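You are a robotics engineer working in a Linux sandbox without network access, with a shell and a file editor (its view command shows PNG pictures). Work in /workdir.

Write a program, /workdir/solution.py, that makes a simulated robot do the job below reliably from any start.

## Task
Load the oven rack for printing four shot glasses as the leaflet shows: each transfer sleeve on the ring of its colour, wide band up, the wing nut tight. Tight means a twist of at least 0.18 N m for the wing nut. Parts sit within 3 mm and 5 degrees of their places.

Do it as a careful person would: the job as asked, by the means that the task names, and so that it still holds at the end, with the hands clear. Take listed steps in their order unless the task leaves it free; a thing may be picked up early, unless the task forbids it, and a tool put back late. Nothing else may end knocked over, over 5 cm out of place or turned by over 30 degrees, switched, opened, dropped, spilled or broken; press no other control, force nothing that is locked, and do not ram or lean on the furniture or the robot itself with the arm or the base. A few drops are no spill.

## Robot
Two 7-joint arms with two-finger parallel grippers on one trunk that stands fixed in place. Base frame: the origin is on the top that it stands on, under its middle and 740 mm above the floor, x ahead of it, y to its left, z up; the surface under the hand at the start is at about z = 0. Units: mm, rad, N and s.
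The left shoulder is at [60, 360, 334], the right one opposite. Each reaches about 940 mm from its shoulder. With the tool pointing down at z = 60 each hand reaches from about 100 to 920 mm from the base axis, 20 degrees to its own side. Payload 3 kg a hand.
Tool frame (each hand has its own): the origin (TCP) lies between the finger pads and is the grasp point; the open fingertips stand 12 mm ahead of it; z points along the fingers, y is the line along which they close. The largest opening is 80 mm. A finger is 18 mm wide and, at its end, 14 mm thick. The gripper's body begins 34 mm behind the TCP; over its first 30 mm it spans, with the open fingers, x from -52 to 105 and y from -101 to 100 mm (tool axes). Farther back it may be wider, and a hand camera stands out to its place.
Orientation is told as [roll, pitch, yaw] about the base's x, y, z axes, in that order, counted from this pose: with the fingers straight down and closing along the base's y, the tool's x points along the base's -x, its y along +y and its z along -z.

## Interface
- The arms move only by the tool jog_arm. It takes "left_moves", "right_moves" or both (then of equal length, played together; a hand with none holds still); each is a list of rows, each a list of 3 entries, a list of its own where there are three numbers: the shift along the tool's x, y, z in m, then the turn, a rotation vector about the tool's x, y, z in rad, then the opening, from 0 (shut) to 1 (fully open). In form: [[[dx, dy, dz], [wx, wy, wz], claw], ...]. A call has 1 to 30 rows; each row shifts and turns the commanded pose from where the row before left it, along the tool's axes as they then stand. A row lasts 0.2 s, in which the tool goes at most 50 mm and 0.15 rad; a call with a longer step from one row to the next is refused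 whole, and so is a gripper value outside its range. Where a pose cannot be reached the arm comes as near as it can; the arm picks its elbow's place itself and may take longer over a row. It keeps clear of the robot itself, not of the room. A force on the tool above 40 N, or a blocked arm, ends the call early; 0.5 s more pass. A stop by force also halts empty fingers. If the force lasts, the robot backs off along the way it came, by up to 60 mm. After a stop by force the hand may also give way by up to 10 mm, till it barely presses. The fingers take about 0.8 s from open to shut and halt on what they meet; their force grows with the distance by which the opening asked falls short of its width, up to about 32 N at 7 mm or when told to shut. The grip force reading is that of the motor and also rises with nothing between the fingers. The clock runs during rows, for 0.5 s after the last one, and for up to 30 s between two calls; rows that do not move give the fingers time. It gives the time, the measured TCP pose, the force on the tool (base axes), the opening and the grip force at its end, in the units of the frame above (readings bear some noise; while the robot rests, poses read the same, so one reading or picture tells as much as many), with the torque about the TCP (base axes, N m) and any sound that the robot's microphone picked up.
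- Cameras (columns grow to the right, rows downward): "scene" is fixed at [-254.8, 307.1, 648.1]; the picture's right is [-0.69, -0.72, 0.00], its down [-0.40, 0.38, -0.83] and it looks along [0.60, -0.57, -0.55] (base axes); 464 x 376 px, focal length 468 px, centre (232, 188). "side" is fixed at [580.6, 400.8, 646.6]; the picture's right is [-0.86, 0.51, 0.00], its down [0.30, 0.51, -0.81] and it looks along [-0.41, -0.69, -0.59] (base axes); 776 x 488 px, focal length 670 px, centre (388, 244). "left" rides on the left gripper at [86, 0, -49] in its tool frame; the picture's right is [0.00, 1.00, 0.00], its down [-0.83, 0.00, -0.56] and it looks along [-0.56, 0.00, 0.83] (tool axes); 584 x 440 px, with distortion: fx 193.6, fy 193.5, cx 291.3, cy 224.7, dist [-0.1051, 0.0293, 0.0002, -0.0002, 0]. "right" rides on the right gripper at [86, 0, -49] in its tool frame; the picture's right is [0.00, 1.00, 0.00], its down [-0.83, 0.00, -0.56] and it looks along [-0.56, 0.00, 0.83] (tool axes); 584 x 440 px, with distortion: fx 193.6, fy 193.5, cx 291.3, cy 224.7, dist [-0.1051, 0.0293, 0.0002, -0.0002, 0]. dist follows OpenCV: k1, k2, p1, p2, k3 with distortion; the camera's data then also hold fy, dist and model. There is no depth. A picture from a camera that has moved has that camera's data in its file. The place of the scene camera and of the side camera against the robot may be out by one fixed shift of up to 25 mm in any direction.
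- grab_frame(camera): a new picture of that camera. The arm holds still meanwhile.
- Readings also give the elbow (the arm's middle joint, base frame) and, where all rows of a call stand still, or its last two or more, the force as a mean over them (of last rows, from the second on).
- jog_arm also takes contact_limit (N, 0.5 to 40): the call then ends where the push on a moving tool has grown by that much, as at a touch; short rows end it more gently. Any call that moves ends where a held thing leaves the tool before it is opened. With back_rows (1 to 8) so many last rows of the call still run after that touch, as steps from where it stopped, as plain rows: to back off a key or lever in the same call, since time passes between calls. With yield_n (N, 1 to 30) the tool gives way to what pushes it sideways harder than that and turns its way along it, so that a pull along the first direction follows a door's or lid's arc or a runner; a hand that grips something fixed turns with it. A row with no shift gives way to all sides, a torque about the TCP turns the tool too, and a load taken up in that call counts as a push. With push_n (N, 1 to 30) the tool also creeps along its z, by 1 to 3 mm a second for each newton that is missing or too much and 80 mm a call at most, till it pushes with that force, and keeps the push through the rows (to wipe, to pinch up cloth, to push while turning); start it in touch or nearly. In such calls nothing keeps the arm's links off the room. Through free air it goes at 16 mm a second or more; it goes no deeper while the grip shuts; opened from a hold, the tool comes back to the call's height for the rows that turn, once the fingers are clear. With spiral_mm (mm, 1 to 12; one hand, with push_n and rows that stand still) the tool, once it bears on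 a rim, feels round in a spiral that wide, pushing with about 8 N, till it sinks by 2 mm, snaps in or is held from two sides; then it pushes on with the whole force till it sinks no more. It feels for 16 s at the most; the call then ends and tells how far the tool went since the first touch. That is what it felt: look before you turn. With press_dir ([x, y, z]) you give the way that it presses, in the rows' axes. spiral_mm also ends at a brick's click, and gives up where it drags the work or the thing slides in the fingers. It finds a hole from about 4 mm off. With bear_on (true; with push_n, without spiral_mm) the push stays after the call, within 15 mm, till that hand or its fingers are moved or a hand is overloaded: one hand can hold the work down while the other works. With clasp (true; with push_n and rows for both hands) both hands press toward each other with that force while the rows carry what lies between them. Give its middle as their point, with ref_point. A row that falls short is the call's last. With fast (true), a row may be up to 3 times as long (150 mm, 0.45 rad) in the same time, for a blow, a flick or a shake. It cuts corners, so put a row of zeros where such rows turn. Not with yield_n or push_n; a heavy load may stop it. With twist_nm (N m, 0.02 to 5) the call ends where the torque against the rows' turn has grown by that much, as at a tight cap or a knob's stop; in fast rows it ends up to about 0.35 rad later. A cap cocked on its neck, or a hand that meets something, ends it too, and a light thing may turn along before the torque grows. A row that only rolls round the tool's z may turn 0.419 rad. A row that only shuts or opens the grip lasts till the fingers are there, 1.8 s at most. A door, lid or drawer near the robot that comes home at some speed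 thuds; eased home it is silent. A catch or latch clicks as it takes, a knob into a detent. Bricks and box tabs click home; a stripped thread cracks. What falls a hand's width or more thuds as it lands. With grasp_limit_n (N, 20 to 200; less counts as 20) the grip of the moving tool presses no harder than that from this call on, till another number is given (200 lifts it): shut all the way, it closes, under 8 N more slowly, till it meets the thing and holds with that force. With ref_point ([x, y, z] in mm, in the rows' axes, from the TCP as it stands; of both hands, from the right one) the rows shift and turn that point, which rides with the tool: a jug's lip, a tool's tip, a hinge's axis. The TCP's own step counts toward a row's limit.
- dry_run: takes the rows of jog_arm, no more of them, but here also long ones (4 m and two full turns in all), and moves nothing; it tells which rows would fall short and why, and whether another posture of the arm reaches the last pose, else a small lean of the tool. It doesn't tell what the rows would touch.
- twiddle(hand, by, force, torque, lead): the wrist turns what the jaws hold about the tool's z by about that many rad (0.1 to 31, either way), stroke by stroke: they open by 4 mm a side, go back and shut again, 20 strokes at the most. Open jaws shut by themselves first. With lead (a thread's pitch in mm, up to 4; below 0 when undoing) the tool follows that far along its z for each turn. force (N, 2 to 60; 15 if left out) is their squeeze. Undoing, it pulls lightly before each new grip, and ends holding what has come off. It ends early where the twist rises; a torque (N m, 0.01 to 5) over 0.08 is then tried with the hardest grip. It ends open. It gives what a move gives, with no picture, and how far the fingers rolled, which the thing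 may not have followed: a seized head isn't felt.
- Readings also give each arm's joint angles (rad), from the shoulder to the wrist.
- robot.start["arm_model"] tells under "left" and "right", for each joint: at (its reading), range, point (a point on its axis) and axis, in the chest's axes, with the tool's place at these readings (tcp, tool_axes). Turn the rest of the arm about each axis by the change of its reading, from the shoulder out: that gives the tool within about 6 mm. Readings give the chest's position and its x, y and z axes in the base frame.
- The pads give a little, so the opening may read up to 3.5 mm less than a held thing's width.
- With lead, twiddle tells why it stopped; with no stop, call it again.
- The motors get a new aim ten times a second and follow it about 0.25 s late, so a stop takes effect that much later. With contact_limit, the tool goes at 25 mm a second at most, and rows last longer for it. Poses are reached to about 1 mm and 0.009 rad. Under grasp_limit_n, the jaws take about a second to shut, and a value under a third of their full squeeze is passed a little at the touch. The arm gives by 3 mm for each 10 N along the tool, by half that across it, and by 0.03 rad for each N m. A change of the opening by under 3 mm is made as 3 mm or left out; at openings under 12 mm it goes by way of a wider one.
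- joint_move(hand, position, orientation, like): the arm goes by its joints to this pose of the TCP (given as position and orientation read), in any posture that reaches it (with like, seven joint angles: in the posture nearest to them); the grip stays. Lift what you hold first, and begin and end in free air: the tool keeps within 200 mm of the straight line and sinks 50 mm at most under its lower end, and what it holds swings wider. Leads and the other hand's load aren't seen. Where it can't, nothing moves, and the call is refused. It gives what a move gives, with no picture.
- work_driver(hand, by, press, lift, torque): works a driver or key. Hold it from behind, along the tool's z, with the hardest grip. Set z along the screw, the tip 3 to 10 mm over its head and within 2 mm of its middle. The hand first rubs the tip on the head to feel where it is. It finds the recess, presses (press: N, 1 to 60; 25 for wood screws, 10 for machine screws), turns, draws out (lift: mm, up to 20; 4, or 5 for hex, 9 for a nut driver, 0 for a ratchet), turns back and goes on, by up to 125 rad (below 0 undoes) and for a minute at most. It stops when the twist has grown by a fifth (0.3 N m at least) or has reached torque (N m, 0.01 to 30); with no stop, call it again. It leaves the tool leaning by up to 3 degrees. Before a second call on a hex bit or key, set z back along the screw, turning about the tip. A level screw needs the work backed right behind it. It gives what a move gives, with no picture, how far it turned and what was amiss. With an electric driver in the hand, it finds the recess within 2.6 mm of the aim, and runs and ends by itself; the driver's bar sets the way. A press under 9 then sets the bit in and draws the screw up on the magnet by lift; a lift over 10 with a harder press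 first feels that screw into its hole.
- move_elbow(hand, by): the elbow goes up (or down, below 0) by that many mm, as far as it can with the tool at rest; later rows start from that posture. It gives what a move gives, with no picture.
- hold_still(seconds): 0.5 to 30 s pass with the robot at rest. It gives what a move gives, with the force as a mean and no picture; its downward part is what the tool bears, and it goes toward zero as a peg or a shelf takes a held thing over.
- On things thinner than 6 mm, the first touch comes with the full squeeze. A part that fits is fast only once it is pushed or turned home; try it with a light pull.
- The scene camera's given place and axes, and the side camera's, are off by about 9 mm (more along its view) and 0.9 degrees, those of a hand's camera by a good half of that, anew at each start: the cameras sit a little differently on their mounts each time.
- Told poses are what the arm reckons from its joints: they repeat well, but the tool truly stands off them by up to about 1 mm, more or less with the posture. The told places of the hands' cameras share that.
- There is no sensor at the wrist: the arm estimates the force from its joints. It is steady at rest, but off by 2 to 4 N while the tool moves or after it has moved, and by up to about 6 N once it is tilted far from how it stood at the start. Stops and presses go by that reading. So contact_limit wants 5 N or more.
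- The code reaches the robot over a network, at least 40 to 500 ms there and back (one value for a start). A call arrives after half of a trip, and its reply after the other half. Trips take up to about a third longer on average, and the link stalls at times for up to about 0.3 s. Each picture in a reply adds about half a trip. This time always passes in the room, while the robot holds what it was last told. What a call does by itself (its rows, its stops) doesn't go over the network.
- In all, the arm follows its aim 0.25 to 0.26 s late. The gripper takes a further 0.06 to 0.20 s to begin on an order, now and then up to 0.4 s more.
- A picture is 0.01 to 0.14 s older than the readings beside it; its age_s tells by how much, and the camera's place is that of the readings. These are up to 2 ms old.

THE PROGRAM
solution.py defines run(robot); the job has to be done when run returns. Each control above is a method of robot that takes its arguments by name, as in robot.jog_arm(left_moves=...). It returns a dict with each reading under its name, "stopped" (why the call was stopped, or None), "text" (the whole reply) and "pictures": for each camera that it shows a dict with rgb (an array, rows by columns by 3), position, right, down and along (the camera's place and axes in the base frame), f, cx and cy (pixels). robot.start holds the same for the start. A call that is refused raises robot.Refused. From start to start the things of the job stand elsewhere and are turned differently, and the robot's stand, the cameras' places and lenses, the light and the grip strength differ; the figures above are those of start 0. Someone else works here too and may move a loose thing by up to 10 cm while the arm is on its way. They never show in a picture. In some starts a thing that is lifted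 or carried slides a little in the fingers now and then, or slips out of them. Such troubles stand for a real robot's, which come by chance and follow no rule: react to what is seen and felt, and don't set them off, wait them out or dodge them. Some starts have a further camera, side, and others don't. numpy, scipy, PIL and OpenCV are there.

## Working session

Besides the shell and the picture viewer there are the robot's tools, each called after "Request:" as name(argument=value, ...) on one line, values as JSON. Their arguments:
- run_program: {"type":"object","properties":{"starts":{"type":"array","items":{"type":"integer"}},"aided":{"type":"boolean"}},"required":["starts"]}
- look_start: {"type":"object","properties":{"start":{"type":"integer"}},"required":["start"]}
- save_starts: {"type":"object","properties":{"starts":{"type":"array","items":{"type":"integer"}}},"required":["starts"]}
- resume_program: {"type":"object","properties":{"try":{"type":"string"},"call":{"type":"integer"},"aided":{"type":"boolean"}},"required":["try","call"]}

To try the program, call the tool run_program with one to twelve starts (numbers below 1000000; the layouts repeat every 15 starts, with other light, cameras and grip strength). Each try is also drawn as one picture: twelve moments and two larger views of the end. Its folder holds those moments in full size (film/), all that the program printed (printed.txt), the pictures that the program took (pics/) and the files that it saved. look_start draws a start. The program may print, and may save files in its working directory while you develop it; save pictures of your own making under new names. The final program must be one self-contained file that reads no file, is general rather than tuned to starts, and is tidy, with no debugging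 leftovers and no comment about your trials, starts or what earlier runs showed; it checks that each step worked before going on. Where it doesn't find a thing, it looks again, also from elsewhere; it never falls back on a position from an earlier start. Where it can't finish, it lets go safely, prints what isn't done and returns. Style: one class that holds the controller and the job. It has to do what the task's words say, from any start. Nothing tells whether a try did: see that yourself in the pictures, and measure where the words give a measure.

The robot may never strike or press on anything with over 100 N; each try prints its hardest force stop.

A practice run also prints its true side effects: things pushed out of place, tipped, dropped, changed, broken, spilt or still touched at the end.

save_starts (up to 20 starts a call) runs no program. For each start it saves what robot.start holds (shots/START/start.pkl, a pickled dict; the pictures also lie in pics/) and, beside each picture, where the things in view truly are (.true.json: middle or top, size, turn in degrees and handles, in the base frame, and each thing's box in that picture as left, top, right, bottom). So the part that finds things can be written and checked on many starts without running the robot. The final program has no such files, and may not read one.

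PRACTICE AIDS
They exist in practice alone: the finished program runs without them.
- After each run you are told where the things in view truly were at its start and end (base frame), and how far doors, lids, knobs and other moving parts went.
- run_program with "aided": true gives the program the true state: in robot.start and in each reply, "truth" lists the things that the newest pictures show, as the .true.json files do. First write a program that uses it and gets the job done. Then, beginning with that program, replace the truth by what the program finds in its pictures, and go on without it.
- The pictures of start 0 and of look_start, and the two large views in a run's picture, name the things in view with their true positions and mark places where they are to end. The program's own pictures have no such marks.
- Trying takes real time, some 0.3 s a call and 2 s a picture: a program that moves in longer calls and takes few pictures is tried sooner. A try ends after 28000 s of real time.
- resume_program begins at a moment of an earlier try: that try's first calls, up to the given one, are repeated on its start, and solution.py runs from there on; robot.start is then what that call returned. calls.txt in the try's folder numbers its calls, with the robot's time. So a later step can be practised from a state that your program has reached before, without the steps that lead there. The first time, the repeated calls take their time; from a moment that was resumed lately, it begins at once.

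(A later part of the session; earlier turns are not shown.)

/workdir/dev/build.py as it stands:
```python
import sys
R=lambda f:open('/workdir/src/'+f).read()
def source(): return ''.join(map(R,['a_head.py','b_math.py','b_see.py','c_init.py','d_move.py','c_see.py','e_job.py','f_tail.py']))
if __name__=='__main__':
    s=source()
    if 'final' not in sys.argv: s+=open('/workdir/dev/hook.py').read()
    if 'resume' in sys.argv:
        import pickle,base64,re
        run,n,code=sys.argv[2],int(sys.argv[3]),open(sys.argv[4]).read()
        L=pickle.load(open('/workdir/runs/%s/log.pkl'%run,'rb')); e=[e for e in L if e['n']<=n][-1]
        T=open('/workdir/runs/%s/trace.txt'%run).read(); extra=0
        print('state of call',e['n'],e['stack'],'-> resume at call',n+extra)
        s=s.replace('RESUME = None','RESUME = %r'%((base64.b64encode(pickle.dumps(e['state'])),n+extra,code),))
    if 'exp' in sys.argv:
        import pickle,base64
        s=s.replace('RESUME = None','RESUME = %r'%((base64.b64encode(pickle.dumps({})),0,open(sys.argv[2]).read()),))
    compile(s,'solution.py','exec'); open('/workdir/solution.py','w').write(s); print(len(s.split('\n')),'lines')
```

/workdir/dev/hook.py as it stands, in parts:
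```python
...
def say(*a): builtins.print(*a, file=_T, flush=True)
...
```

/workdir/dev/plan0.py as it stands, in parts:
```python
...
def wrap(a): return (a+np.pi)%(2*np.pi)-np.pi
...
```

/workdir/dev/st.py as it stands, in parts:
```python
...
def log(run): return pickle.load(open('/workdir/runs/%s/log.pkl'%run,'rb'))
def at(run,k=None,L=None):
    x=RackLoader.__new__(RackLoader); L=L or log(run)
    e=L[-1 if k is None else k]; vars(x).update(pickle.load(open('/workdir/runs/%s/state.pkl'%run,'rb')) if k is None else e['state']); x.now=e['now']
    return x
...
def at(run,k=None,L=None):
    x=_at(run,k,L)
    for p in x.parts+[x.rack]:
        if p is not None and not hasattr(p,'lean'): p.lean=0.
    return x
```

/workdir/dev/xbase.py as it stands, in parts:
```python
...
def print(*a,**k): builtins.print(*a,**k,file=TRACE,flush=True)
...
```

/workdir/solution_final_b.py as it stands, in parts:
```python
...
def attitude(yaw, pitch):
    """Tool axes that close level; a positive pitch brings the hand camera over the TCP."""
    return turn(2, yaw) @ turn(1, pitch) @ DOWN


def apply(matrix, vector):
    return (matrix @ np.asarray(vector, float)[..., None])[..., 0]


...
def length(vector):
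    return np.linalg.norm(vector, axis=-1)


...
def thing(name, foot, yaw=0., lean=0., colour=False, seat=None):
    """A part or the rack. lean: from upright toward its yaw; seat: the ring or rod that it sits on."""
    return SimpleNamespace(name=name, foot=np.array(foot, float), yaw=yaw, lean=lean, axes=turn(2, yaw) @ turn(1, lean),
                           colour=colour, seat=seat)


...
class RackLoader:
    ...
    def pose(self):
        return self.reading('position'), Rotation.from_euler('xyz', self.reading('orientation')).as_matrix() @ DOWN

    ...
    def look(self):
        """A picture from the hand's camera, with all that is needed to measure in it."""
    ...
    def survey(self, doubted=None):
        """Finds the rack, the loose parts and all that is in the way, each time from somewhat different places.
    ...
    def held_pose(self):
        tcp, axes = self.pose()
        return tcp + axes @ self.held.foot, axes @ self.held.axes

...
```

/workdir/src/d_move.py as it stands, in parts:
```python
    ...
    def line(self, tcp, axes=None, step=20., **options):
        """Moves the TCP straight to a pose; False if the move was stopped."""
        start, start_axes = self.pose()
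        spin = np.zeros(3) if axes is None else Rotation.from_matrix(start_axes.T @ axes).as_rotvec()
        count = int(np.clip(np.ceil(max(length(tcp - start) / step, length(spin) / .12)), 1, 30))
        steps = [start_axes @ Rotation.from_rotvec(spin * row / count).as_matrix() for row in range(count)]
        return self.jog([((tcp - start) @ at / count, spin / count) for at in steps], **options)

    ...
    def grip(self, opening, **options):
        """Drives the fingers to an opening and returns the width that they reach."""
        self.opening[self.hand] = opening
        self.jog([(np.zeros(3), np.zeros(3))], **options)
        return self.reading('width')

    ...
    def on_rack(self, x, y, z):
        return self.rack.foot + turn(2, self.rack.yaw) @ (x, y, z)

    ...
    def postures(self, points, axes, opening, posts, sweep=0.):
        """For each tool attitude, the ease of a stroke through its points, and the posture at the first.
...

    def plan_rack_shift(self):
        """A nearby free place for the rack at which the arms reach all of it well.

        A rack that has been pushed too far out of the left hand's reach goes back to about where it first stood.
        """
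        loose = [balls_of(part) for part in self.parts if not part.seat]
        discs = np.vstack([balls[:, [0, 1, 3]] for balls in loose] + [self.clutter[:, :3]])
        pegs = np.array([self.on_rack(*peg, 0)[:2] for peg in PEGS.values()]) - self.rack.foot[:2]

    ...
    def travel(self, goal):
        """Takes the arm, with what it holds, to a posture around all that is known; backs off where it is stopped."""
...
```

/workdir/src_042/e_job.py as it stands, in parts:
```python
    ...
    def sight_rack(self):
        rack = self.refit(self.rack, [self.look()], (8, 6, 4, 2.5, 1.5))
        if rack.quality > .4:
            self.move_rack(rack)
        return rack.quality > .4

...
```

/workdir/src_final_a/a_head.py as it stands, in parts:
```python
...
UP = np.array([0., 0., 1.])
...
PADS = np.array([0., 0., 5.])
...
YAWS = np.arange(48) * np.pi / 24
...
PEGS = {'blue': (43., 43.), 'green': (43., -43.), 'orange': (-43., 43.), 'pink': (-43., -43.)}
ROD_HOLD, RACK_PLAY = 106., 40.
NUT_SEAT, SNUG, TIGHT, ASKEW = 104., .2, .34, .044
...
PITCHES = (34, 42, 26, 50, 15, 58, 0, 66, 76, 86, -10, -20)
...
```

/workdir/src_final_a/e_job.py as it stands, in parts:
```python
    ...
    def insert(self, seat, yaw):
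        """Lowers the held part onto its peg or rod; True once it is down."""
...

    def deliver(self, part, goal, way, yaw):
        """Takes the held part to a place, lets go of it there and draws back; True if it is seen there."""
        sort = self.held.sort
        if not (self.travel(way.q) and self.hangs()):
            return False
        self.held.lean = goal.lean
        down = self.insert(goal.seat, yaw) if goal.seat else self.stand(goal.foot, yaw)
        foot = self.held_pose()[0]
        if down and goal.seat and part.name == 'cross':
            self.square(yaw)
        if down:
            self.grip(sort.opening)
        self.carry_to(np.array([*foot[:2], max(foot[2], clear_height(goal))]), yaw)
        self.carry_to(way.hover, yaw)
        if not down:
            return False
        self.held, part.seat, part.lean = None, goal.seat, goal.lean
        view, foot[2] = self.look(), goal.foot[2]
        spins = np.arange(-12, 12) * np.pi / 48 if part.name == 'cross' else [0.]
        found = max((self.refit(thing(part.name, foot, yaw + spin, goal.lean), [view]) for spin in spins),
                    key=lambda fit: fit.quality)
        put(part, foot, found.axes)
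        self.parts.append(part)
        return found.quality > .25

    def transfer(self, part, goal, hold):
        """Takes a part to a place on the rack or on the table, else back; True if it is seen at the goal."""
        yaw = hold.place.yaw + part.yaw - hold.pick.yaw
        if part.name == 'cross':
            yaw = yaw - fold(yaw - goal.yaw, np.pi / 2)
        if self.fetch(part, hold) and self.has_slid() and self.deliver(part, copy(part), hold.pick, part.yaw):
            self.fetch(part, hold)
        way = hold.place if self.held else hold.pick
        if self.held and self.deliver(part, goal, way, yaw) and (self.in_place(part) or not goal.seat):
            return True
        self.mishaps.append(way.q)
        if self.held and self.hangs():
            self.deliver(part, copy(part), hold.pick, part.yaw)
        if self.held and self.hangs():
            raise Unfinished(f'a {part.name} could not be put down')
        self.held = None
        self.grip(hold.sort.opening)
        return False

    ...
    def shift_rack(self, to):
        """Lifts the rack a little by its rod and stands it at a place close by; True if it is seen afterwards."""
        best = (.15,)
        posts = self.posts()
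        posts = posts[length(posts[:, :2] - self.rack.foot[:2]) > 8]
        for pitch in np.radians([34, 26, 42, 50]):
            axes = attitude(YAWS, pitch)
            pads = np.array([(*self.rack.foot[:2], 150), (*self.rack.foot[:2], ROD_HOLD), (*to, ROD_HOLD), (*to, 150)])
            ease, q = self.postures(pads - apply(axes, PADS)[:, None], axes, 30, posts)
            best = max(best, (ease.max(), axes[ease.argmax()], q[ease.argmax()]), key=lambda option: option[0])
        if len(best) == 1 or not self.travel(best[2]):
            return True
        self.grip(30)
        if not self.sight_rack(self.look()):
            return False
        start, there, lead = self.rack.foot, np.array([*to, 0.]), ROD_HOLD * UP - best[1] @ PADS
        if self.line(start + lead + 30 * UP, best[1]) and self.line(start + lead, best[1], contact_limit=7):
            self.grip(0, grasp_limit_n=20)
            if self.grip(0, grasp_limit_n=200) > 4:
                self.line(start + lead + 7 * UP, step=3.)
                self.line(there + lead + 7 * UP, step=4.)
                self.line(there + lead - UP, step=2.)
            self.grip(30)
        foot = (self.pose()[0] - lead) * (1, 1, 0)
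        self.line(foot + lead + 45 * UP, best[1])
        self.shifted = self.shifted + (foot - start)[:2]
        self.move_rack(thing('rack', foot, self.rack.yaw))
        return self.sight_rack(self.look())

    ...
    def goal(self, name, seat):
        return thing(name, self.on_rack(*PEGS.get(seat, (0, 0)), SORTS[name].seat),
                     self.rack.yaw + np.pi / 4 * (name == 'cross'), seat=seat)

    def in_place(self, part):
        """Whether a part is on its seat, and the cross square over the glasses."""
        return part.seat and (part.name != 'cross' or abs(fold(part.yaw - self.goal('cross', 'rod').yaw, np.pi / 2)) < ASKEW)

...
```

View /tmp/v.png

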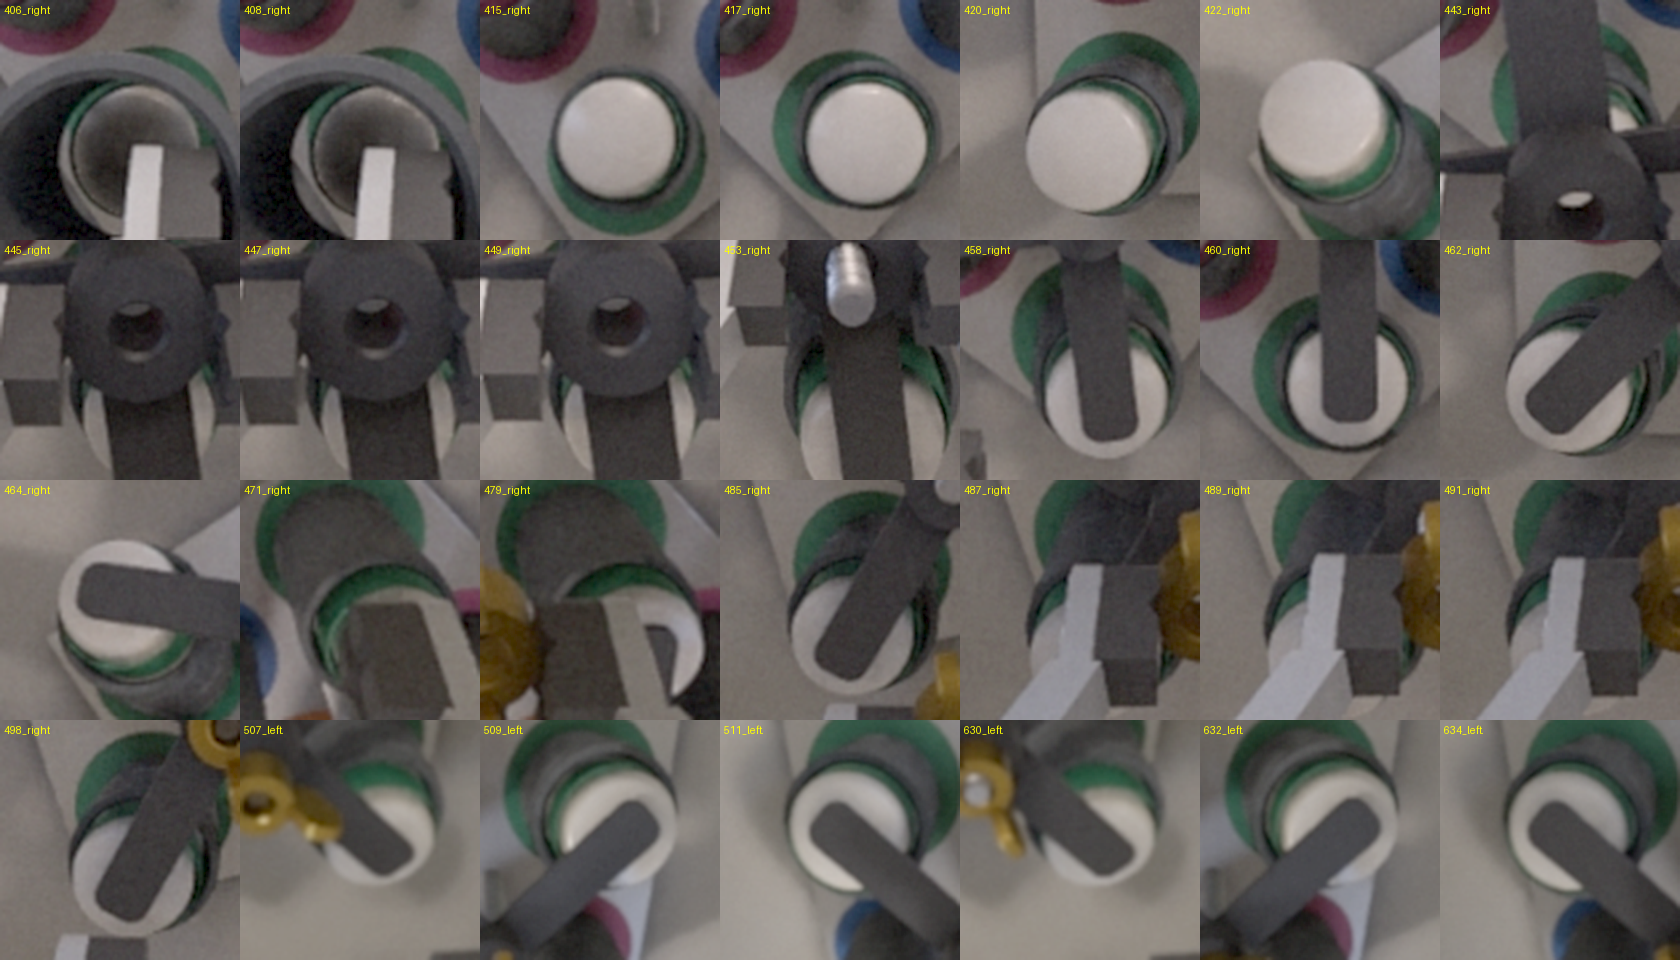

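```bash
cd /workdir; sed -n 135,213p src/b_math.py; python - <<'E'
import glob
L=[l.split() for l in open('/workdir/runs/072_start251/calls.txt')]
g=[int(l[0]) for l in L if l[3].startswith('grab')]
p=sorted(f.split('/')[-1][:3] for f in glob.glob('/workdir/runs/072_start251/pics/*.json') if '/000' not in f)
print(len(g),len(p),[(a,b) for a,b in zip(p,g) if 400<int(a)<450])
E
```

```text
def part_balls(name):
    """A part as balls in its own frame, which has its origin at the foot."""
    if name == 'cross':
        return np.array([(0, 0, 6, 14)] + [(*heading(arm * np.pi / 2)[:2] * reach, 1, 9)
                                           for arm in range(4) for reach in (22, 36, 50, 64)])
    if name == 'nut':
        return np.array([(-14, 0, 14, 8), (0, 0, 9, 10), (14, 0, 14, 8)], float)
    height, radius = SORTS[name].height, SORTS[name].radius
    return np.linspace((0, 0, .6 * radius, radius), (0, 0, height - radius, radius), 4)


def balls_of(part):
    return placed(part_balls(part.name), part.axes, part.foot)


def thing(name, foot, yaw=0., lean=0., colour=False, seat=None):
    """A part or the rack. lean: from upright toward its yaw; seat: the ring or rod that it sits on."""
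    return SimpleNamespace(name=name, foot=np.array(foot, float), yaw=yaw, lean=lean, axes=turn(2, yaw) @ turn(1, lean),
                           colour=colour, seat=seat)


def lying(name, middle, yaw, lean=np.pi / 2):
    """A round part on its side or on its rim on the table, with its top toward the yaw."""
    sort = SORTS[name]
    return thing(name, (*middle[:2], 0) + np.sin(lean) * (sort.radius * UP - sort.height / 2 * heading(yaw)), yaw, lean)


def both_ways(part, colours):
    """A fallen round part with either end as its top, in each of some colours."""
    for axis, colour in product((part.axes[:, 2], -part.axes[:, 2]), colours):
        foot = middle_of(part) - axis * SORTS[part.name].height / 2
        yield thing(part.name, foot, np.arctan2(axis[1], axis[0]), np.arccos(axis[2]), colour)


def middle_of(part):
    return part.foot + part.axes[:, 2] * SORTS[part.name].height / 2


def clear_height(part):
    """The height of its foot at which a part has left its place, or its peg or rod."""
    return SORTS[part.name].entry + 8 if part.seat else part.foot[2] + 25


def holds(part):
    """The ways to hold a part, the best first: how it is gripped, at which pitch, and by which wall."""
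    sort = SORTS[part.name]
    grips = [(sort, pitch) for pitch in PITCHES]
    if part.lean:
        grips = [(SimpleNamespace(**{**vars(sort), **(ACROSS if sort.aside else {}), 'hold': share * sort.height}), pitch)
                 for share, pitch in LYING_HOLDS]
    return [SimpleNamespace(sort=grip, pitch=np.radians(pitch), side=side, rank=rank)
            for rank, (grip, pitch) in enumerate(grips) for side in ((1, -1) if grip.aside else (0,))]


def swivels(part):
    """Turns of a fallen part by fingers that shut on it at a slant: where it lies meanwhile, and the tool's ways."""
    for skew, share in product(np.radians([22, -22, 38, -38]), (.5, .25, .75)):
        pivot = part.foot + share * SORTS[part.name].height * part.axes[:, 2]
        beds = [lying(part.name, pivot + turn(2, spin) @ (middle_of(part) - pivot), part.yaw + spin) for spin in (skew / 2, skew)]
        yield beds, [SimpleNamespace(start=pivot + 4 * UP, end=pivot + 4 * UP, opening=79., margin=2,
                                     axes=attitude(part.yaw + skew + np.array([0, np.pi]), pitch))
                     for pitch in np.radians([0, 18, -18, 34, -34])]


def pushes(part):
    """Pushes of a fallen part with the shut fingers: where it lies meanwhile, and the tool's ways."""
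    sort = SORTS[part.name]
    for distance, quarter in product((30, 55, 85), range(4)):
        push = heading(part.yaw + quarter * np.pi / 2)
        extent, corner = (sort.radius, 2) if quarter % 2 else (sort.height / 2, 9)
        edge = middle_of(part) * (1, 1, 0) - extent * push + 22 * UP
        beds = [lying(part.name, middle_of(part) + share * distance * push, part.yaw) for share in (.4, .7, 1)]
        yield beds, [SimpleNamespace(start=edge - (17 + corner + 14 * pitch) * push, end=edge + (distance - 12) * push,
                                     opening=0., margin=corner, axes=attitude(YAWS, pitch))
                     for pitch in np.radians([0, 25, 42, 58])]


def put(item, foot, axes):
    item.foot, item.axes, item.yaw = foot, axes, np.arctan2(-axes[0, 1], axes[1, 1])
134 134 [('402', 361), ('404', 363), ('406', 365), ('408', 367), ('415', 374), ('417', 376), ('420', 378), ('422', 380), ('428', 386), ('430', 388), ('436', 394), ('443', 400), ('445', 402), ('447', 404), ('449', 406)]
```

```bash
cd /workdir; cp -r src src_final_b; python - <<'E'
import sys; sys.path.insert(0,'/workdir/dev'); from sub import sub
sub('d_move.py','''    def plan_rack_shift(self):''','''    def plan_pinch(self, pads, opening):
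        """The best way for the pads through points that begin above the rack's rod or one of its pegs."""
        posts, ways = self.posts(), []
        for pitch in np.radians(PITCHES[:4]):
            axes = attitude(YAWS, pitch)
            ease, q = self.postures(pads - apply(axes, PADS)[:, None], axes, opening,
                                    posts[length(posts[:, :2] - pads[0, :2]) > 8])
            ways.append(SimpleNamespace(ease=ease.max(), axes=axes[ease.argmax()], q=q[ease.argmax()]))
        return max(ways, key=lambda way: way.ease)

    def plan_rack_shift(self):''')
sub('e_job.py','''        best = (.15,)
        posts = self.posts()
        posts = posts[length(posts[:, :2] - self.rack.foot[:2]) > 8]
        for pitch in np.radians([34, 26, 42, 50]):
            axes = attitude(YAWS, pitch)
            pads = np.array([(*self.rack.foot[:2], 150), (*self.rack.foot[:2], ROD_HOLD), (*to, ROD_HOLD), (*to, 150)])
            ease, q = self.postures(pads - apply(axes, PADS)[:, None], axes, 30, posts)
            best = max(best, (ease.max(), axes[ease.argmax()], q[ease.argmax()]), key=lambda option: option[0])
        if len(best) == 1 or not self.travel(best[2]):
            return True
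''','''        here = self.rack.foot[:2]
        way = self.plan_pinch(np.array([(*here, 150), (*here, ROD_HOLD), (*to, ROD_HOLD), (*to, 150)]), 30)
        if way.ease < .15 or not self.travel(way.q):
            return True
''','''ROD_HOLD * UP - best[1] @ PADS
        if self.line(start + lead + 30 * UP, best[1]) and self.line(start + lead, best[1], contact_limit=7):''','''ROD_HOLD * UP - way.axes @ PADS
        if self.line(start + lead + 30 * UP, way.axes) and self.line(start + lead, way.axes, contact_limit=7):''',
'''45 * UP, best[1])''','''45 * UP, way.axes)''',
'''    def deliver(self, part, goal, way, yaw):''','''    def centre(self, wrap):
        """Takes up the play between a seated wrap and its peg by a light pinch from outside."""
        def tcp(height):
            return self.on_rack(*PEGS[wrap.seat], height) - way.axes @ PADS

        way = self.plan_pinch(np.array([self.on_rack(*PEGS[wrap.seat], z) for z in (145, WRAP_HOLD)]), 62)
        if way.ease > .3 and self.travel(way.q):
            self.grip(62)
            if (self.sight_rack(self.look()) and self.line(tcp(WRAP_HOLD + 18), way.axes) and self.sight_rack(self.look())
                    and self.line(tcp(WRAP_HOLD), way.axes, contact_limit=7) and self.line(tcp(WRAP_HOLD), way.axes)):
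                self.grip(51)
                self.grip(62)
            self.line(tcp(145), way.axes)

    def deliver(self, part, goal, way, yaw):''',
'''(self.in_place(part) or not goal.seat):
            return True
''','''(self.in_place(part) or not goal.seat):
            if goal.seat and part.name == 'wrap':
                self.centre(part)
            return True
''')
sub('a_head.py','ROD_HOLD, RACK_PLAY = 106., 40.','ROD_HOLD, WRAP_HOLD, RACK_PLAY = 106., 64., 40.')
E
cat > /tmp/e251.py <<'E'
x.rack = thing('rack', (293, -384, 0), np.radians(1)); x.home = x.rack.foot[:2]; x.opening['right'] = 18.; x.opening['left'] = 80.
x.parts = [x.goal(n, s) for n in ('glass', 'sleeve', 'wrap') for s in PEGS]
for p in x.parts:
    if p.name == 'sleeve': p.colour = p.seat
x.survey()
def tell(tag):
    x.look(); say('   ==', tag, sorted((t['centre'][:2], t['name'].split()[-1], t.get('tilt')) for t in rec.truth if t['name'].split()[-1] in ('wrap', 'sleeve', 'glass', 'rack')))
tell('before')
wraps = [p for p in x.parts if p.name == 'wrap']
for w in wraps:
    x.centre(w); tell('centred ' + w.seat)
for w in wraps:
  for off in (3.5, -3.5):
    way = x.plan_pinch(np.array([x.on_rack(*PEGS[w.seat], z) for z in (145, WRAP_HOLD)]), 62)
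    if way.ease > .3 and x.travel(way.q):
        t = x.on_rack(*PEGS[w.seat], WRAP_HOLD) - way.axes @ PADS
        x.line(t, way.axes); x.grip(51); x.line(t + off * way.axes[:, 1], way.axes); x.grip(62); x.line(t + 80 * UP); tell('pushed %s %s' % (w.seat, off * way.axes[:2, 1]))
        x.centre(w); tell('centred ' + w.seat)
E
python dev/build.py exp /tmp/e251.py
```

```text
1786 lines
```

Request:
resume_program(try="072_start251", call=380, aided=true)

```text
start 251: the program ran to its end; ended at 757 s after 167 calls; force stops 0; side effects: none; picture: runs/073_start251/film.png
truly, at the start (base frame, mm): oven rack middle [293.0, -384.0, 59.0], turned -89.0 degrees; white shot glass middle [130.0, -490.0, 40.0], turned -101.0 degrees; sunrise transfer sleeve middle [366.0, -599.0, 37.0], turned -89.0 degrees; silicone wrap middle [150.0, -267.0, 32.0], turned -106.0 degrees; white shot glass middle [248.0, -513.0, 40.0], turned -80.0 degrees; flower transfer sleeve middle [100.0, -583.0, 37.0], turned -84.0 degrees; silicone wrap middle [234.0, -191.0, 32.0], turned -78.0 degrees; white shot glass middle [341.0, -525.0, 40.0], turned -89.0 degrees; mountain transfer sleeve middle [443.0, -622.0, 37.0], turned -67.0 degrees; silicone wrap middle [305.0, -248.0, 32.0], turned -90.0 degrees; white shot glass middle [430.0, -510.0, 40.0], turned -112.0 degrees; wave transfer sleeve middle [291.0, -603.0, 37.0], turned -37.0 degrees; silicone wrap middle [322.0, -174.0, 32.0], turned -85.0 degrees; hold-down cross middle [424.0, -225.0, 8.0], turned -87.0 degrees; wing nut middle [443.0, -449.0, 11.0], turned -36.0 degrees; leaflet middle [585.0, -441.0, 139.0], turned -90.0 degrees
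truly, at the end (base frame, mm): oven rack middle [293.0, -384.0, 59.0], turned -89.0 degrees; white shot glass middle [336.0, -427.0, 48.0], turned -115.0 degrees; sunrise transfer sleeve middle [250.0, -342.0, 45.0], turned -118.0 degrees; silicone wrap middle [336.0, -428.0, 40.0], turned 167.0 degrees; white shot glass middle [335.0, -341.0, 48.0], turned -87.0 degrees; flower transfer sleeve middle [251.0, -429.0, 45.0], turned -159.0 degrees; silicone wrap middle [335.0, -341.0, 40.0], turned -144.0 degrees; white shot glass middle [250.0, -428.0, 48.0], turned -142.0 degrees; mountain transfer sleeve middle [336.0, -428.0, 45.0], turned 157.0 degrees; silicone wrap middle [251.0, -429.0, 40.0], turned -159.0 degrees; white shot glass middle [249.0, -342.0, 48.0], turned -171.0 degrees; wave transfer sleeve middle [336.0, -342.0, 45.0], turned -27.0 degrees; silicone wrap middle [250.0, -341.0, 40.0], turned -25.0 degrees; hold-down cross middle [424.0, -225.0, 8.0], turned -87.0 degrees; wing nut middle [443.0, -449.0, 11.0], turned -36.0 degrees; leaflet middle [585.0, -441.0, 139.0], turned -90.0 degrees
```

```bash
cd /workdir; grep "==\|plan_pinch\|STOP\|Trace\|Error" runs/073_start251/trace.txt | sed 's/\.0//g; s/, None//g' | cut -c1-520 | sed "s/'//g; s/, 0)/)/g"
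```

```text
   == before [([249, -342], glass), ([250, -427], glass), ([250, -342], sleeve), ([250, -341], wrap), ([251, -428], wrap), ([251, -427], sleeve), ([293, -384], rack), ([335, -342], wrap), ([335, -340], glass), ([336, -341], sleeve), ([337, -425], glass), ([337, -424], sleeve), ([337, -423], wrap)]
 < plan_pinch arr(2, 3) 62 = {ease=1.39 axes=arr(3, 3)}
   == centred blue [([249, -342], glass), ([250, -427], glass), ([250, -342], sleeve), ([250, -341], wrap), ([251, -428], wrap), ([251, -427], sleeve), ([293, -384], rack), ([335, -342], wrap), ([335, -340], glass), ([336, -341], sleeve), ([337, -425], glass), ([337, -424], sleeve), ([337, -423], wrap)]
 < plan_pinch arr(2, 3) 62 = {ease=1.37 axes=arr(3, 3)}
   == centred green [([249, -342], glass), ([250, -427], glass), ([250, -342], sleeve), ([250, -341], wrap), ([251, -428], wrap), ([251, -427], sleeve), ([293, -384], rack), ([335, -342], wrap), ([335, -340], glass), ([336, -341], sleeve), ([337, -426], sleeve), ([337, -426], wrap), ([337, -425], glass)]
 < plan_pinch arr(2, 3) 62 = {ease=0.26 axes=arr(3, 3)}
   == centred orange [([249, -342], glass), ([250, -427], glass), ([250, -342], sleeve), ([250, -341], wrap), ([251, -428], wrap), ([251, -427], sleeve), ([293, -384], rack), ([335, -342], wrap), ([335, -340], glass), ([336, -341], sleeve), ([337, -426], sleeve), ([337, -426], wrap), ([337, -425], glass)]
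 < plan_pinch arr(2, 3) 62 = {ease=0.84 axes=arr(3, 3)}
   == centred pink [([249, -342], glass), ([250, -427], glass), ([250, -342], sleeve), ([250, -341], wrap), ([251, -428], wrap), ([251, -427], sleeve), ([293, -384], rack), ([335, -342], wrap), ([335, -340], glass), ([336, -341], sleeve), ([337, -426], sleeve), ([337, -426], wrap), ([337, -425], glass)]
< plan_pinch arr(2, 3) 62 = {ease=1.35 axes=arr(3, 3)}
   == pushed blue [-0.46  3.47] [([249, -342], glass), ([250, -427], glass), ([250, -342], sleeve), ([250, -341], wrap), ([251, -428], wrap), ([251, -427], sleeve), ([293, -384], rack), ([335, -340], glass), ([336, -339], sleeve), ([336, -339], wrap), ([337, -426], sleeve), ([337, -426], wrap), ([337, -425], glass)]
 < plan_pinch arr(2, 3) 62 = {ease=1.40 axes=arr(3, 3)}
   == centred blue [([249, -342], glass), ([250, -427], glass), ([250, -342], sleeve), ([250, -341], wrap), ([251, -428], wrap), ([251, -427], sleeve), ([293, -384], rack), ([335, -340], glass), ([336, -341], wrap), ([336, -340], sleeve), ([337, -426], sleeve), ([337, -426], wrap), ([337, -425], glass)]
< plan_pinch arr(2, 3) 62 = {ease=1.40 axes=arr(3, 3)}
   == pushed blue [ 0.46 -3.47] [([249, -342], glass), ([250, -427], glass), ([250, -342], sleeve), ([250, -341], wrap), ([251, -428], wrap), ([251, -427], sleeve), ([293, -384], rack), ([335, -343], wrap), ([335, -341], glass), ([336, -342], sleeve), ([337, -426], sleeve), ([337, -426], wrap), ([337, -425], glass)]
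 < plan_pinch arr(2, 3) 62 = {ease=1.40 axes=arr(3, 3)}
   == centred blue [([249, -342], glass), ([250, -427], glass), ([250, -342], sleeve), ([250, -341], wrap), ([251, -428], wrap), ([251, -427], sleeve), ([293, -384], rack), ([335, -341], glass), ([335, -341], wrap), ([336, -342], sleeve), ([337, -426], sleeve), ([337, -426], wrap), ([337, -425], glass)]
< plan_pinch arr(2, 3) 62 = {ease=1.39 axes=arr(3, 3)}
      #98 jog_a r t678 [340.3, -426.2, 68.6] [0, 26, -8] F [1.3, 0.6, 0.5] Tz 05 w 50.7 37.1  STOP stopped in row 1 (right hand): the held thing left the tool; the commanded pose is now the measured one 
   == pushed green [0.46 3.47] [([249, -342], glass), ([250, -427], glass), ([250, -342], sleeve), ([250, -341], wrap), ([251, -428], wrap), ([251, -427], sleeve), ([293, -384], rack), ([335, -341], glass), ([335, -341], wrap), ([336, -423], wrap), ([336, -342], sleeve), ([337, -425], glass), ([337, -425], sleeve)]
 < plan_pinch arr(2, 3) 62 = {ease=1.40 axes=arr(3, 3)}
   == centred green [([249, -342], glass), ([250, -427], glass), ([250, -342], sleeve), ([250, -341], wrap), ([251, -428], wrap), ([251, -427], sleeve), ([293, -384], rack), ([335, -341], glass), ([335, -341], wrap), ([336, -427], wrap), ([336, -426], sleeve), ([336, -342], sleeve), ([337, -425], glass)]
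< plan_pinch arr(2, 3) 62 = {ease=1.40 axes=arr(3, 3)}
   == pushed green [-1.34 -3.23] [([249, -342], glass), ([250, -427], glass), ([250, -342], sleeve), ([250, -341], wrap), ([251, -428], wrap), ([251, -427], sleeve), ([293, -384], rack), ([335, -341], glass), ([335, -341], wrap), ([336, -429], wrap), ([336, -428], sleeve), ([336, -427], glass), ([336, -342], sleeve)]
 < plan_pinch arr(2, 3) 62 = {ease=1.40 axes=arr(3, 3)}
   == centred green [([249, -342], glass), ([250, -427], glass), ([250, -342], sleeve), ([250, -341], wrap), ([251, -428], wrap), ([251, -427], sleeve), ([293, -384], rack), ([335, -341], glass), ([335, -341], wrap), ([336, -428], sleeve), ([336, -428], wrap), ([336, -427], glass), ([336, -342], sleeve)]
< plan_pinch arr(2, 3) 62 = {ease=0.26 axes=arr(3, 3)}
< plan_pinch arr(2, 3) 62 = {ease=0.26 axes=arr(3, 3)}
< plan_pinch arr(2, 3) 62 = {ease=0.90 axes=arr(3, 3)}
   == pushed pink [ 3.5 -0. ] [([249, -342], glass), ([250, -342], sleeve), ([250, -341], wrap), ([252, -427], glass), ([253, -428], sleeve), ([254, -427], wrap), ([293, -384], rack), ([335, -341], glass), ([335, -341], wrap), ([336, -428], sleeve), ([336, -428], wrap), ([336, -427], glass), ([336, -342], sleeve)]
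 < plan_pinch arr(2, 3) 62 = {ease=0.93 axes=arr(3, 3)}
   == centred pink [([249, -342], glass), ([250, -342], sleeve), ([250, -341], wrap), ([251, -428], wrap), ([251, -427], sleeve), ([252, -427], glass), ([293, -384], rack), ([335, -341], glass), ([335, -341], wrap), ([336, -428], sleeve), ([336, -428], wrap), ([336, -427], glass), ([336, -342], sleeve)]
< plan_pinch arr(2, 3) 62 = {ease=0.92 axes=arr(3, 3)}
   == pushed pink [-3.5  0. ] [([249, -429], wrap), ([249, -342], glass), ([250, -429], sleeve), ([250, -428], glass), ([250, -342], sleeve), ([250, -341], wrap), ([293, -384], rack), ([335, -341], glass), ([335, -341], wrap), ([336, -428], sleeve), ([336, -428], wrap), ([336, -427], glass), ([336, -342], sleeve)]
 < plan_pinch arr(2, 3) 62 = {ease=0.92 axes=arr(3, 3)}
   == centred pink [([249, -342], glass), ([250, -428], glass), ([250, -342], sleeve), ([250, -341], wrap), ([251, -429], sleeve), ([251, -429], wrap), ([293, -384], rack), ([335, -341], glass), ([335, -341], wrap), ([336, -428], sleeve), ([336, -428], wrap), ([336, -427], glass), ([336, -342], sleeve)]
```

```bash
cd /workdir; grep -v "JM extra\|pic \[" runs/073_start251/trace.txt | sed -n '/== before/,/== centred pink/p' | grep -v "==" | cut -c1-200 | head -70
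```

```text
 < plan_pinch arr(2, 3) 62 = {ease=1.39 axes=arr(3, 3)}
      #24 joint r t592 [338.4, -338.7, 148.4] [0, 42, 60] F [1.8, 0.4, -1.1] Tz 0.03 w 18.4 0.1 q [-0.6, -0.2, 1.0, 2.8, -0.4, 1.1, -0.5]   
      #25 jog_a r t594 [338.6, -338.4, 148.5] [0, 42, 60] F [0.4, 1.4, -2.4] Tz 0.11 w 61.5 0.0   
  < refit <rack [ 294.19 -384.88    0.  ] y1> [view] [8 6 4 2.50 1.50] 0.00 = <rack [ 294.23 -384.35    0.  ] y1 q0.83>
 < sight_rack view = True
      #27 jog_a r t596 [338.6, -338.1, 85.6] [0, 42, 60] F [2.2, 1.4, -1.2] Tz 0.0 w 61.5 0.0   
  < refit <rack [ 294.23 -384.35    0.  ] y1 q0.83> [view] [8 6 4 2.50 1.50] 0.00 = <rack [ 294.25 -384.39   -0.  ] y1 q0.81>
 < sight_rack view = True
      #29 jog_a r t598 [338.2, -338.0, 67.7] [0, 42, 60] F [1.7, -0.4, 0.0] Tz -0.07 w 61.5 0.1 {'contact_limit': 7}  
      #30 jog_a r t599 [338.1, -338.0, 67.8] [0, 42, 60] F [1.7, -0.5, 0.1] Tz -0.08 w 61.5 0.1   
      #31 jog_a r t600 [338.1, -338.0, 67.7] [0, 42, 60] F [1.3, 0.9, -0.1] Tz -0.01 w 51.7 4.8   
      #32 jog_a r t601 [338.1, -338.0, 67.6] [0, 42, 60] F [1.0, 1.0, 0.0] Tz 0.0 w 61.5 0.0   
      #33 jog_a r t603 [337.7, -337.4, 148.8] [0, 42, 60] F [1.1, 0.4, -1.6] Tz -0.04 w 61.5 0.1   
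< centre <wrap [ 336.6  -340.75    8.  ] y1 @blue> = None (7s)
 < plan_pinch arr(2, 3) 62 = {ease=1.37 axes=arr(3, 3)}
      #35 joint r t605 [340.6, -427.3, 148.9] [0, 34, -8] F [0.6, -0.2, 0.1] Tz 0.02 w 61.5 0.1 q [-1.0, -0.1, 0.8, 2.7, 0.0, 1.1, -0.1]   
      #36 jog_a r t606 [340.7, -427.1, 148.9] [0, 34, -8] F [0.6, -0.2, 0.0] Tz 0.01 w 61.5 0.0   
  < refit <rack [ 294.25 -384.39   -0.  ] y1 q0.81> [view] [8 6 4 2.50 1.50] 0.00 = <rack [ 294.08 -385.     -0.  ] y1 q0.84>
 < sight_rack view = True
      #38 jog_a r t608 [340.6, -427.8, 86.5] [0, 34, -8] F [0.4, 0.8, 0.4] Tz 0.02 w 61.5 0.0   
  < refit <rack [ 294.08 -385.     -0.  ] y1 q0.84> [view] [8 6 4 2.50 1.50] 0.00 = <rack [ 293.97 -384.76   -0.  ] y1 q0.85>
 < sight_rack view = True
      #40 jog_a r t610 [340.1, -427.6, 68.3] [0, 34, -8] F [2.0, 1.8, 0.5] Tz 0.08 w 61.5 0.0 {'contact_limit': 7}  
      #41 jog_a r t611 [340.3, -427.5, 68.0] [0, 34, -8] F [1.6, 1.7, 0.1] Tz 0.16 w 61.5 0.0   
      #42 jog_a r t612 [340.1, -427.5, 68.0] [0, 34, -8] F [1.6, 1.3, 0.5] Tz 0.14 w 51.7 3.8   
      #43 jog_a r t614 [340.2, -427.5, 67.9] [0, 34, -8] F [1.5, 1.3, 0.6] Tz 0.14 w 61.5 0.1   
      #44 jog_a r t615 [340.3, -427.0, 149.9] [0, 34, -8] F [0.9, 1.7, 0.5] Tz 0.04 w 61.5 0.2   
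< centre <wrap [ 337.62 -427.1     8.  ] y1 @green> = None (6s)
        TRUTH silicone wrap [337.0, -426.0, 40.0] yaw 167.0 tilt 0 [8.0, 72.0]
        TRUTH mountain transfer sleeve [337.0, -426.0, 45.0] yaw 158.0 tilt 0 [8.0, 82.0]
 < plan_pinch arr(2, 3) 62 = {ease=0.26 axes=arr(3, 3)}
< centre <wrap [ 250.31 -342.43    8.  ] y1 @orange> = None
 < plan_pinch arr(2, 3) 62 = {ease=0.84 axes=arr(3, 3)}
      #47 joint r t618 [261.9, -412.8, 198.3] [-5, 41, -52] F [2.5, -0.4, 0.0] Tz 0.01 w 61.5 0.1 q [-1.5, -0.8, 1.2, 2.8, 0.7, 1.7, -0.2]   
      #48 joint r t620 [251.8, -432.1, 148.9] [0, 42, -90] F [1.7, -0.4, 1.4] Tz 0.08 w 61.5 0.1 q [-2.0, -1.3, 1.4, 2.9, 1.2, 2.1, -0.2]   
      #49 jog_a r t621 [251.8, -431.9, 148.9] [0, 42, -90] F [1.5, -0.4, 1.6] Tz 0.06 w 61.5 0.1   
  < refit <rack [ 293.97 -384.76   -0.  ] y1 q0.85> [view] [8 6 4 2.50 1.50] 0.00 = <rack [ 293.3  -384.72   -0.  ] y1 q0.84>
 < sight_rack view = True
      #51 jog_a r t623 [250.8, -431.2, 85.7] [0, 42, -90] F [-0.3, 1.2, 0.6] Tz -0.16 w 61.5 0.1   
  < refit <rack [ 293.3  -384.72   -0.  ] y1 q0.84> [view] [8 6 4 2.50 1.50] 0.00 = <rack [ 293.26 -384.83   -0.  ] y1 q0.83>
 < sight_rack view = True
      #53 jog_a r t625 [250.8, -431.8, 67.4] [0, 42, -90] F [0.7, -1.4, -0.8] Tz 0.01 w 61.5 0.1 {'contact_limit': 7}  
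      #54 jog_a r t626 [250.8, -431.9, 67.5] [0, 42, -90] F [0.8, -0.5, -0.2] Tz -0.03 w 61.5 0.0   
      #55 jog_a r t627 [250.7, -431.8, 67.4] [0, 42, -90] F [0.7, -1.3, 0.1] Tz 0.03 w 51.7 4.6   
      #56 jog_a r t628 [250.7, -431.8, 67.4] [0, 42, -90] F [0.7, -1.6, -0.2] Tz 0.03 w 61.9 0.0   
      #57 jog_a r t630 [251.1, -431.7, 149.1] [0, 42, -90] F [1.1, -1.3, -0.1] Tz -0.11 w 61.9 0.0   
< centre <wrap [ 250.93 -428.48    8.  ] y1 @pink> = None (7s)
```

```bash
cd /workdir; cat > /tmp/w5.py <<'E'
exec(open('/workdir/dev/st.py').read())
import glob
for f in sorted(glob.glob('/workdir/runs/054_*/log.pkl')+glob.glob('/workdir/runs/055_*/log.pkl')[:6])[int(sys.argv[1])::2]:
    run=f.split('/')[-2]; L=log(run); seen=set(); out=[]
    for k,e in enumerate(L):
        if 'deliver' in e['stack'] and e['state']['held'] is None and L[k-1]['state']['held'] is not None and L[k-1]['state']['held'].name=='wrap' and 'insert' in L[k-1]['stack']:
            x=at(run,k,L); x.leeway=0.; tcp,tool=x.pose(); y=at(run,k-1,L); foot=y.held_pose()[0]
            seat=min(PEGS,key=lambda c:length((x.on_rack(*PEGS[c],0)-foot)[:2])); x.parts.append(x.goal('wrap',seat))
            pads=np.array([x.on_rack(*PEGS[seat],z) for z in (145,WRAP_HOLD)]); r=[]; best=(-1,0)
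            for pitch in np.radians(PITCHES[:8]):
                axes=attitude(YAWS,pitch); posts=x.posts(); ease,q=x.postures(pads-apply(axes,PADS)[:,None],axes,62,posts[length(posts[:,:2]-pads[0,:2])>8]); r.append(ease.max())
                if len(r)<5: best=max(best,(ease.max(),np.degrees(np.arccos(min(1,abs(axes[ease.argmax()][:,1]@tool[:,1]))))))
            out.append('%s %.1f/%.1f d%.0f'%(seat[0],max(r[:4]),max(r),best[1]))
    print(run,x.rack.foot[:2].round(),' | '.join(out),flush=True); del L
E
(OMP_NUM_THREADS=1 python /tmp/w5.py 0 > /tmp/o0 & OMP_NUM_THREADS=1 python /tmp/w5.py 1 > /tmp/o1; wait); cat /tmp/o0 /tmp/o1
```

```text
054_start170 [ 277. -381.] o -0.0/-0.0 d55 | p 0.5/0.5 d72 | b 1.4/1.4 d5 | g 1.4/1.4 d5
054_start172 [ 271. -293.] p 0.3/0.3 d14 | o 0.6/1.1 d66 | g 1.4/1.4 d38 | b 1.4/1.4 d9
054_start174 [ 263. -368.] o -0.0/-0.0 d83 | p 0.3/0.3 d30 | b 1.4/1.4 d23 | g 1.4/1.4 d2
054_start176 [ 292. -383.] o 0.3/0.3 d82 | p 0.9/0.9 d69 | b 1.4/1.4 d7 | g 1.4/1.4 d2
054_start178 [ 282. -384.] o 0.1/0.1 d54 | p 0.6/0.6 d73 | b 1.4/1.4 d6 | g 1.4/1.4 d13
054_start180 [ 256. -264.] p -1.0/-1.0 d30 | o 0.5/0.5 d90 | g 1.4/1.4 d38 | b 1.4/1.4 d1
055_start182 [ 256. -264.] 
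055_start189 [ 263. -367.] o 0.0/0.0 d82 | p 0.4/0.4 d31 | b 1.4/1.4 d30 | g 1.4/1.4 d2
055_start191 [ 292. -385.] o 0.3/0.3 d59 | p 0.9/0.9 d69 | b 1.4/1.4 d7 | g 1.4/1.4 d1
054_start171 [ 277. -399.] o -1.0/-1.0 d33 | p 0.7/0.7 d65 | b 1.4/1.4 d18 | g 1.4/1.4 d12
054_start173 [ 275. -370.] p 0.2/0.2 d80 | o 0.1/0.1 d48 | g 1.4/1.4 d27 | b 1.4/1.4 d12
054_start175 [ 282. -387.] o -0.0/-0.0 d78 | p 0.6/0.6 d72 | b 1.4/1.4 d11 | g 1.4/1.4 d5
054_start177 [ 284. -394.] o 0.1/0.1 d64 | p 0.8/0.8 d71 | b 1.4/1.4 d4 | g 1.4/1.4 d12
054_start179 [ 275. -364.] o -0.1/-0.1 d49 | p 0.7/0.7 d71 | b 1.4/1.4 d19 | g 1.4/1.4 d3
054_start181 [ 292. -397.] o 0.2/0.2 d64 | p 0.8/0.8 d64 | b 1.4/1.4 d4 | g 1.4/1.4 d12
055_start185 [ 282. -384.] o 0.2/0.2 d55 | p 0.6/0.6 d72 | b 1.4/1.4 d5 | g 1.4/1.4 d12
055_start190 [ 284. -387.] o 0.1/0.1 d77 | p 0.7/0.7 d73 | b 1.4/1.4 d5 | g 1.4/1.4 d43
055_start193 [ 271. -393.] o -0.7/-0.7 d88 | p 0.6/0.6 d69 | b 1.4/1.4 d6 | g 1.4/1.4 d17
```

```bash
cd /workdir; grep " w 5[0-3]\.[0-9] " runs/073_start251/trace.txt | cut -c1-150
```

```text
      #31 jog_a r t600 [338.1, -338.0, 67.7] [0, 42, 60] F [1.3, 0.9, -0.1] Tz -0.01 w 51.7 4.8   
      #42 jog_a r t612 [340.1, -427.5, 68.0] [0, 34, -8] F [1.6, 1.3, 0.5] Tz 0.14 w 51.7 3.8   
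      #55 jog_a r t627 [250.7, -431.8, 67.4] [0, 42, -90] F [0.7, -1.3, 0.1] Tz 0.03 w 51.7 4.6   
      #62 jog_a r t637 [337.9, -340.3, 68.5] [0, 34, 8] F [0.5, -1.3, 0.5] Tz 0.0 w 51.7 4.1   
      #63 jog_a r t638 [338.7, -337.6, 68.9] [0, 34, 7] F [0.1, -1.4, 1.8] Tz 0.0 w 51.7 4.1   
      #74 jog_a r t650 [340.3, -340.3, 67.8] [0, 34, 8] F [1.1, 0.9, -0.1] Tz -0.05 w 51.7 3.7   
      #80 jog_a r t658 [338.4, -341.1, 67.3] [0, 34, 8] F [0.5, 1.1, -0.1] Tz 0.07 w 51.7 4.1   
      #81 jog_a r t659 [339.9, -343.0, 68.1] [0, 34, 8] F [-1.4, 5.4, -1.2] Tz 0.13 w 51.3 2.6   
      #92 jog_a r t670 [338.9, -340.7, 68.5] [0, 34, 8] F [0.1, 1.7, 0.4] Tz 0.13 w 51.3 0.3   
      #98 jog_a r t678 [340.3, -426.2, 68.6] [0, 26, -8] F [1.3, 0.6, 0.5] Tz 0.05 w 50.7 37.1  STOP stopped in row 1 (right hand): the held thing lef
      #99 jog_a r t679 [340.4, -424.5, 68.4] [0, 26, -8] F [1.1, 0.8, -0.7] Tz -0.12 w 50.7 36.4   
      #110 jog_a r t692 [340.4, -428.3, 67.6] [0, 26, -15] F [0.4, 0.2, 1.1] Tz -0.05 w 51.0 0.7   
      #116 jog_a r t700 [340.4, -428.0, 68.0] [0, 26, -23] F [1.2, 0.4, 0.5] Tz -0.06 w 51.7 4.3   
      #117 jog_a r t701 [339.3, -430.9, 68.9] [0, 26, -22] F [2.9, 3.8, -0.2] Tz -0.04 w 51.7 4.8   
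      #128 jog_a r t713 [339.1, -428.6, 68.5] [1, 26, -30] F [0.8, 1.0, -0.3] Tz 0.03 w 52.0 4.5   
      #134 jog_a r t722 [251.6, -432.4, 67.5] [0, 42, -90] F [1.6, -0.3, 1.7] Tz -0.05 w 51.7 4.6   
      #135 jog_a r t723 [254.4, -431.8, 67.8] [0, 42, -90] F [-1.1, -0.6, 2.3] Tz -0.06 w 51.7 4.8   
      #146 jog_a r t734 [250.5, -431.4, 67.0] [0, 42, -90] F [1.3, -0.6, 1.7] Tz 0.01 w 51.7 3.5   
      #152 jog_a r t742 [249.8, -431.1, 68.1] [0, 42, -90] F [1.4, -1.0, 1.3] Tz -0.02 w 51.7 4.0   
      #153 jog_a r t743 [248.5, -432.3, 68.2] [0, 42, -90] F [1.3, -1.1, 1.8] Tz -0.07 w 51.7 3.6   
      #164 jog_a r t754 [251.7, -432.0, 66.8] [0, 42, -90] F [0.0, 0.3, 1.2] Tz -0.08 w 51.7 3.9   
```

```bash
cd /workdir; grep -n "#9[0-9] \|#10[0-2] \|#11[01] " runs/073_start251/trace.txt | cut -c1-190
```

```text
173:      #90 jog_a r t668 [339.8, -340.5, 68.4] [0, 34, 7] F [1.1, 0.7, -0.4] Tz 0.1 w 62.2 0.1 {'contact_limit': 7}  
174:      #91 jog_a r t669 [339.7, -340.4, 68.6] [0, 34, 7] F [1.1, 1.0, -0.2] Tz 0.12 w 62.2 0.1   
175:      #92 jog_a r t670 [338.9, -340.7, 68.5] [0, 34, 8] F [0.1, 1.7, 0.4] Tz 0.13 w 51.3 0.3   
176:      #93 jog_a r t671 [338.9, -340.7, 68.4] [0, 34, 8] F [0.4, 1.8, 0.1] Tz 0.11 w 62.6 0.1   
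177:      #94 jog_a r t673 [339.3, -340.5, 148.8] [0, 34, 7] F [-0.4, 0.9, -0.5] Tz 0.03 w 62.6 0.1   
179:      #95 pic [27]
183:      #96 joint r t675 [339.4, -427.7, 149.5] [0, 26, -8] F [0.3, 0.4, -0.6] Tz 0.07 w 62.6 0.0 q [-1.6, -1.0, 1.5, 2.7, 0.8, 1.4, -0.8]   
184:      #97 jog_a r t677 [340.4, -426.3, 68.5] [0, 26, -8] F [1.2, 0.4, 0.5] Tz 0.05 w 62.6 0.1   
185:      #98 jog_a r t678 [340.3, -426.2, 68.6] [0, 26, -8] F [1.3, 0.6, 0.5] Tz 0.05 w 50.7 37.1  STOP stopped in row 1 (right hand): the held thing left the tool; the commanded pose is no
186:      #99 jog_a r t679 [340.4, -424.5, 68.4] [0, 26, -8] F [1.1, 0.8, -0.7] Tz -0.12 w 50.7 36.4   
187:      #100 jog_a r t681 [340.3, -424.1, 68.4] [0, 26, -8] F [1.2, 0.5, -0.1] Tz -0.01 w 61.9 0.1   
188:      #101 jog_a r t682 [340.1, -427.0, 149.1] [0, 26, -8] F [-0.1, 1.1, -1.5] Tz 0.01 w 61.9 0.0   
189:      #102 pic [28]
204:      #110 jog_a r t692 [340.4, -428.3, 67.6] [0, 26, -15] F [0.4, 0.2, 1.1] Tz -0.05 w 51.0 0.7   
205:      #111 jog_a r t693 [340.4, -428.3, 67.6] [0, 26, -15] F [0.2, -0.3, 0.6] Tz -0.05 w 62.2 0.1   
```

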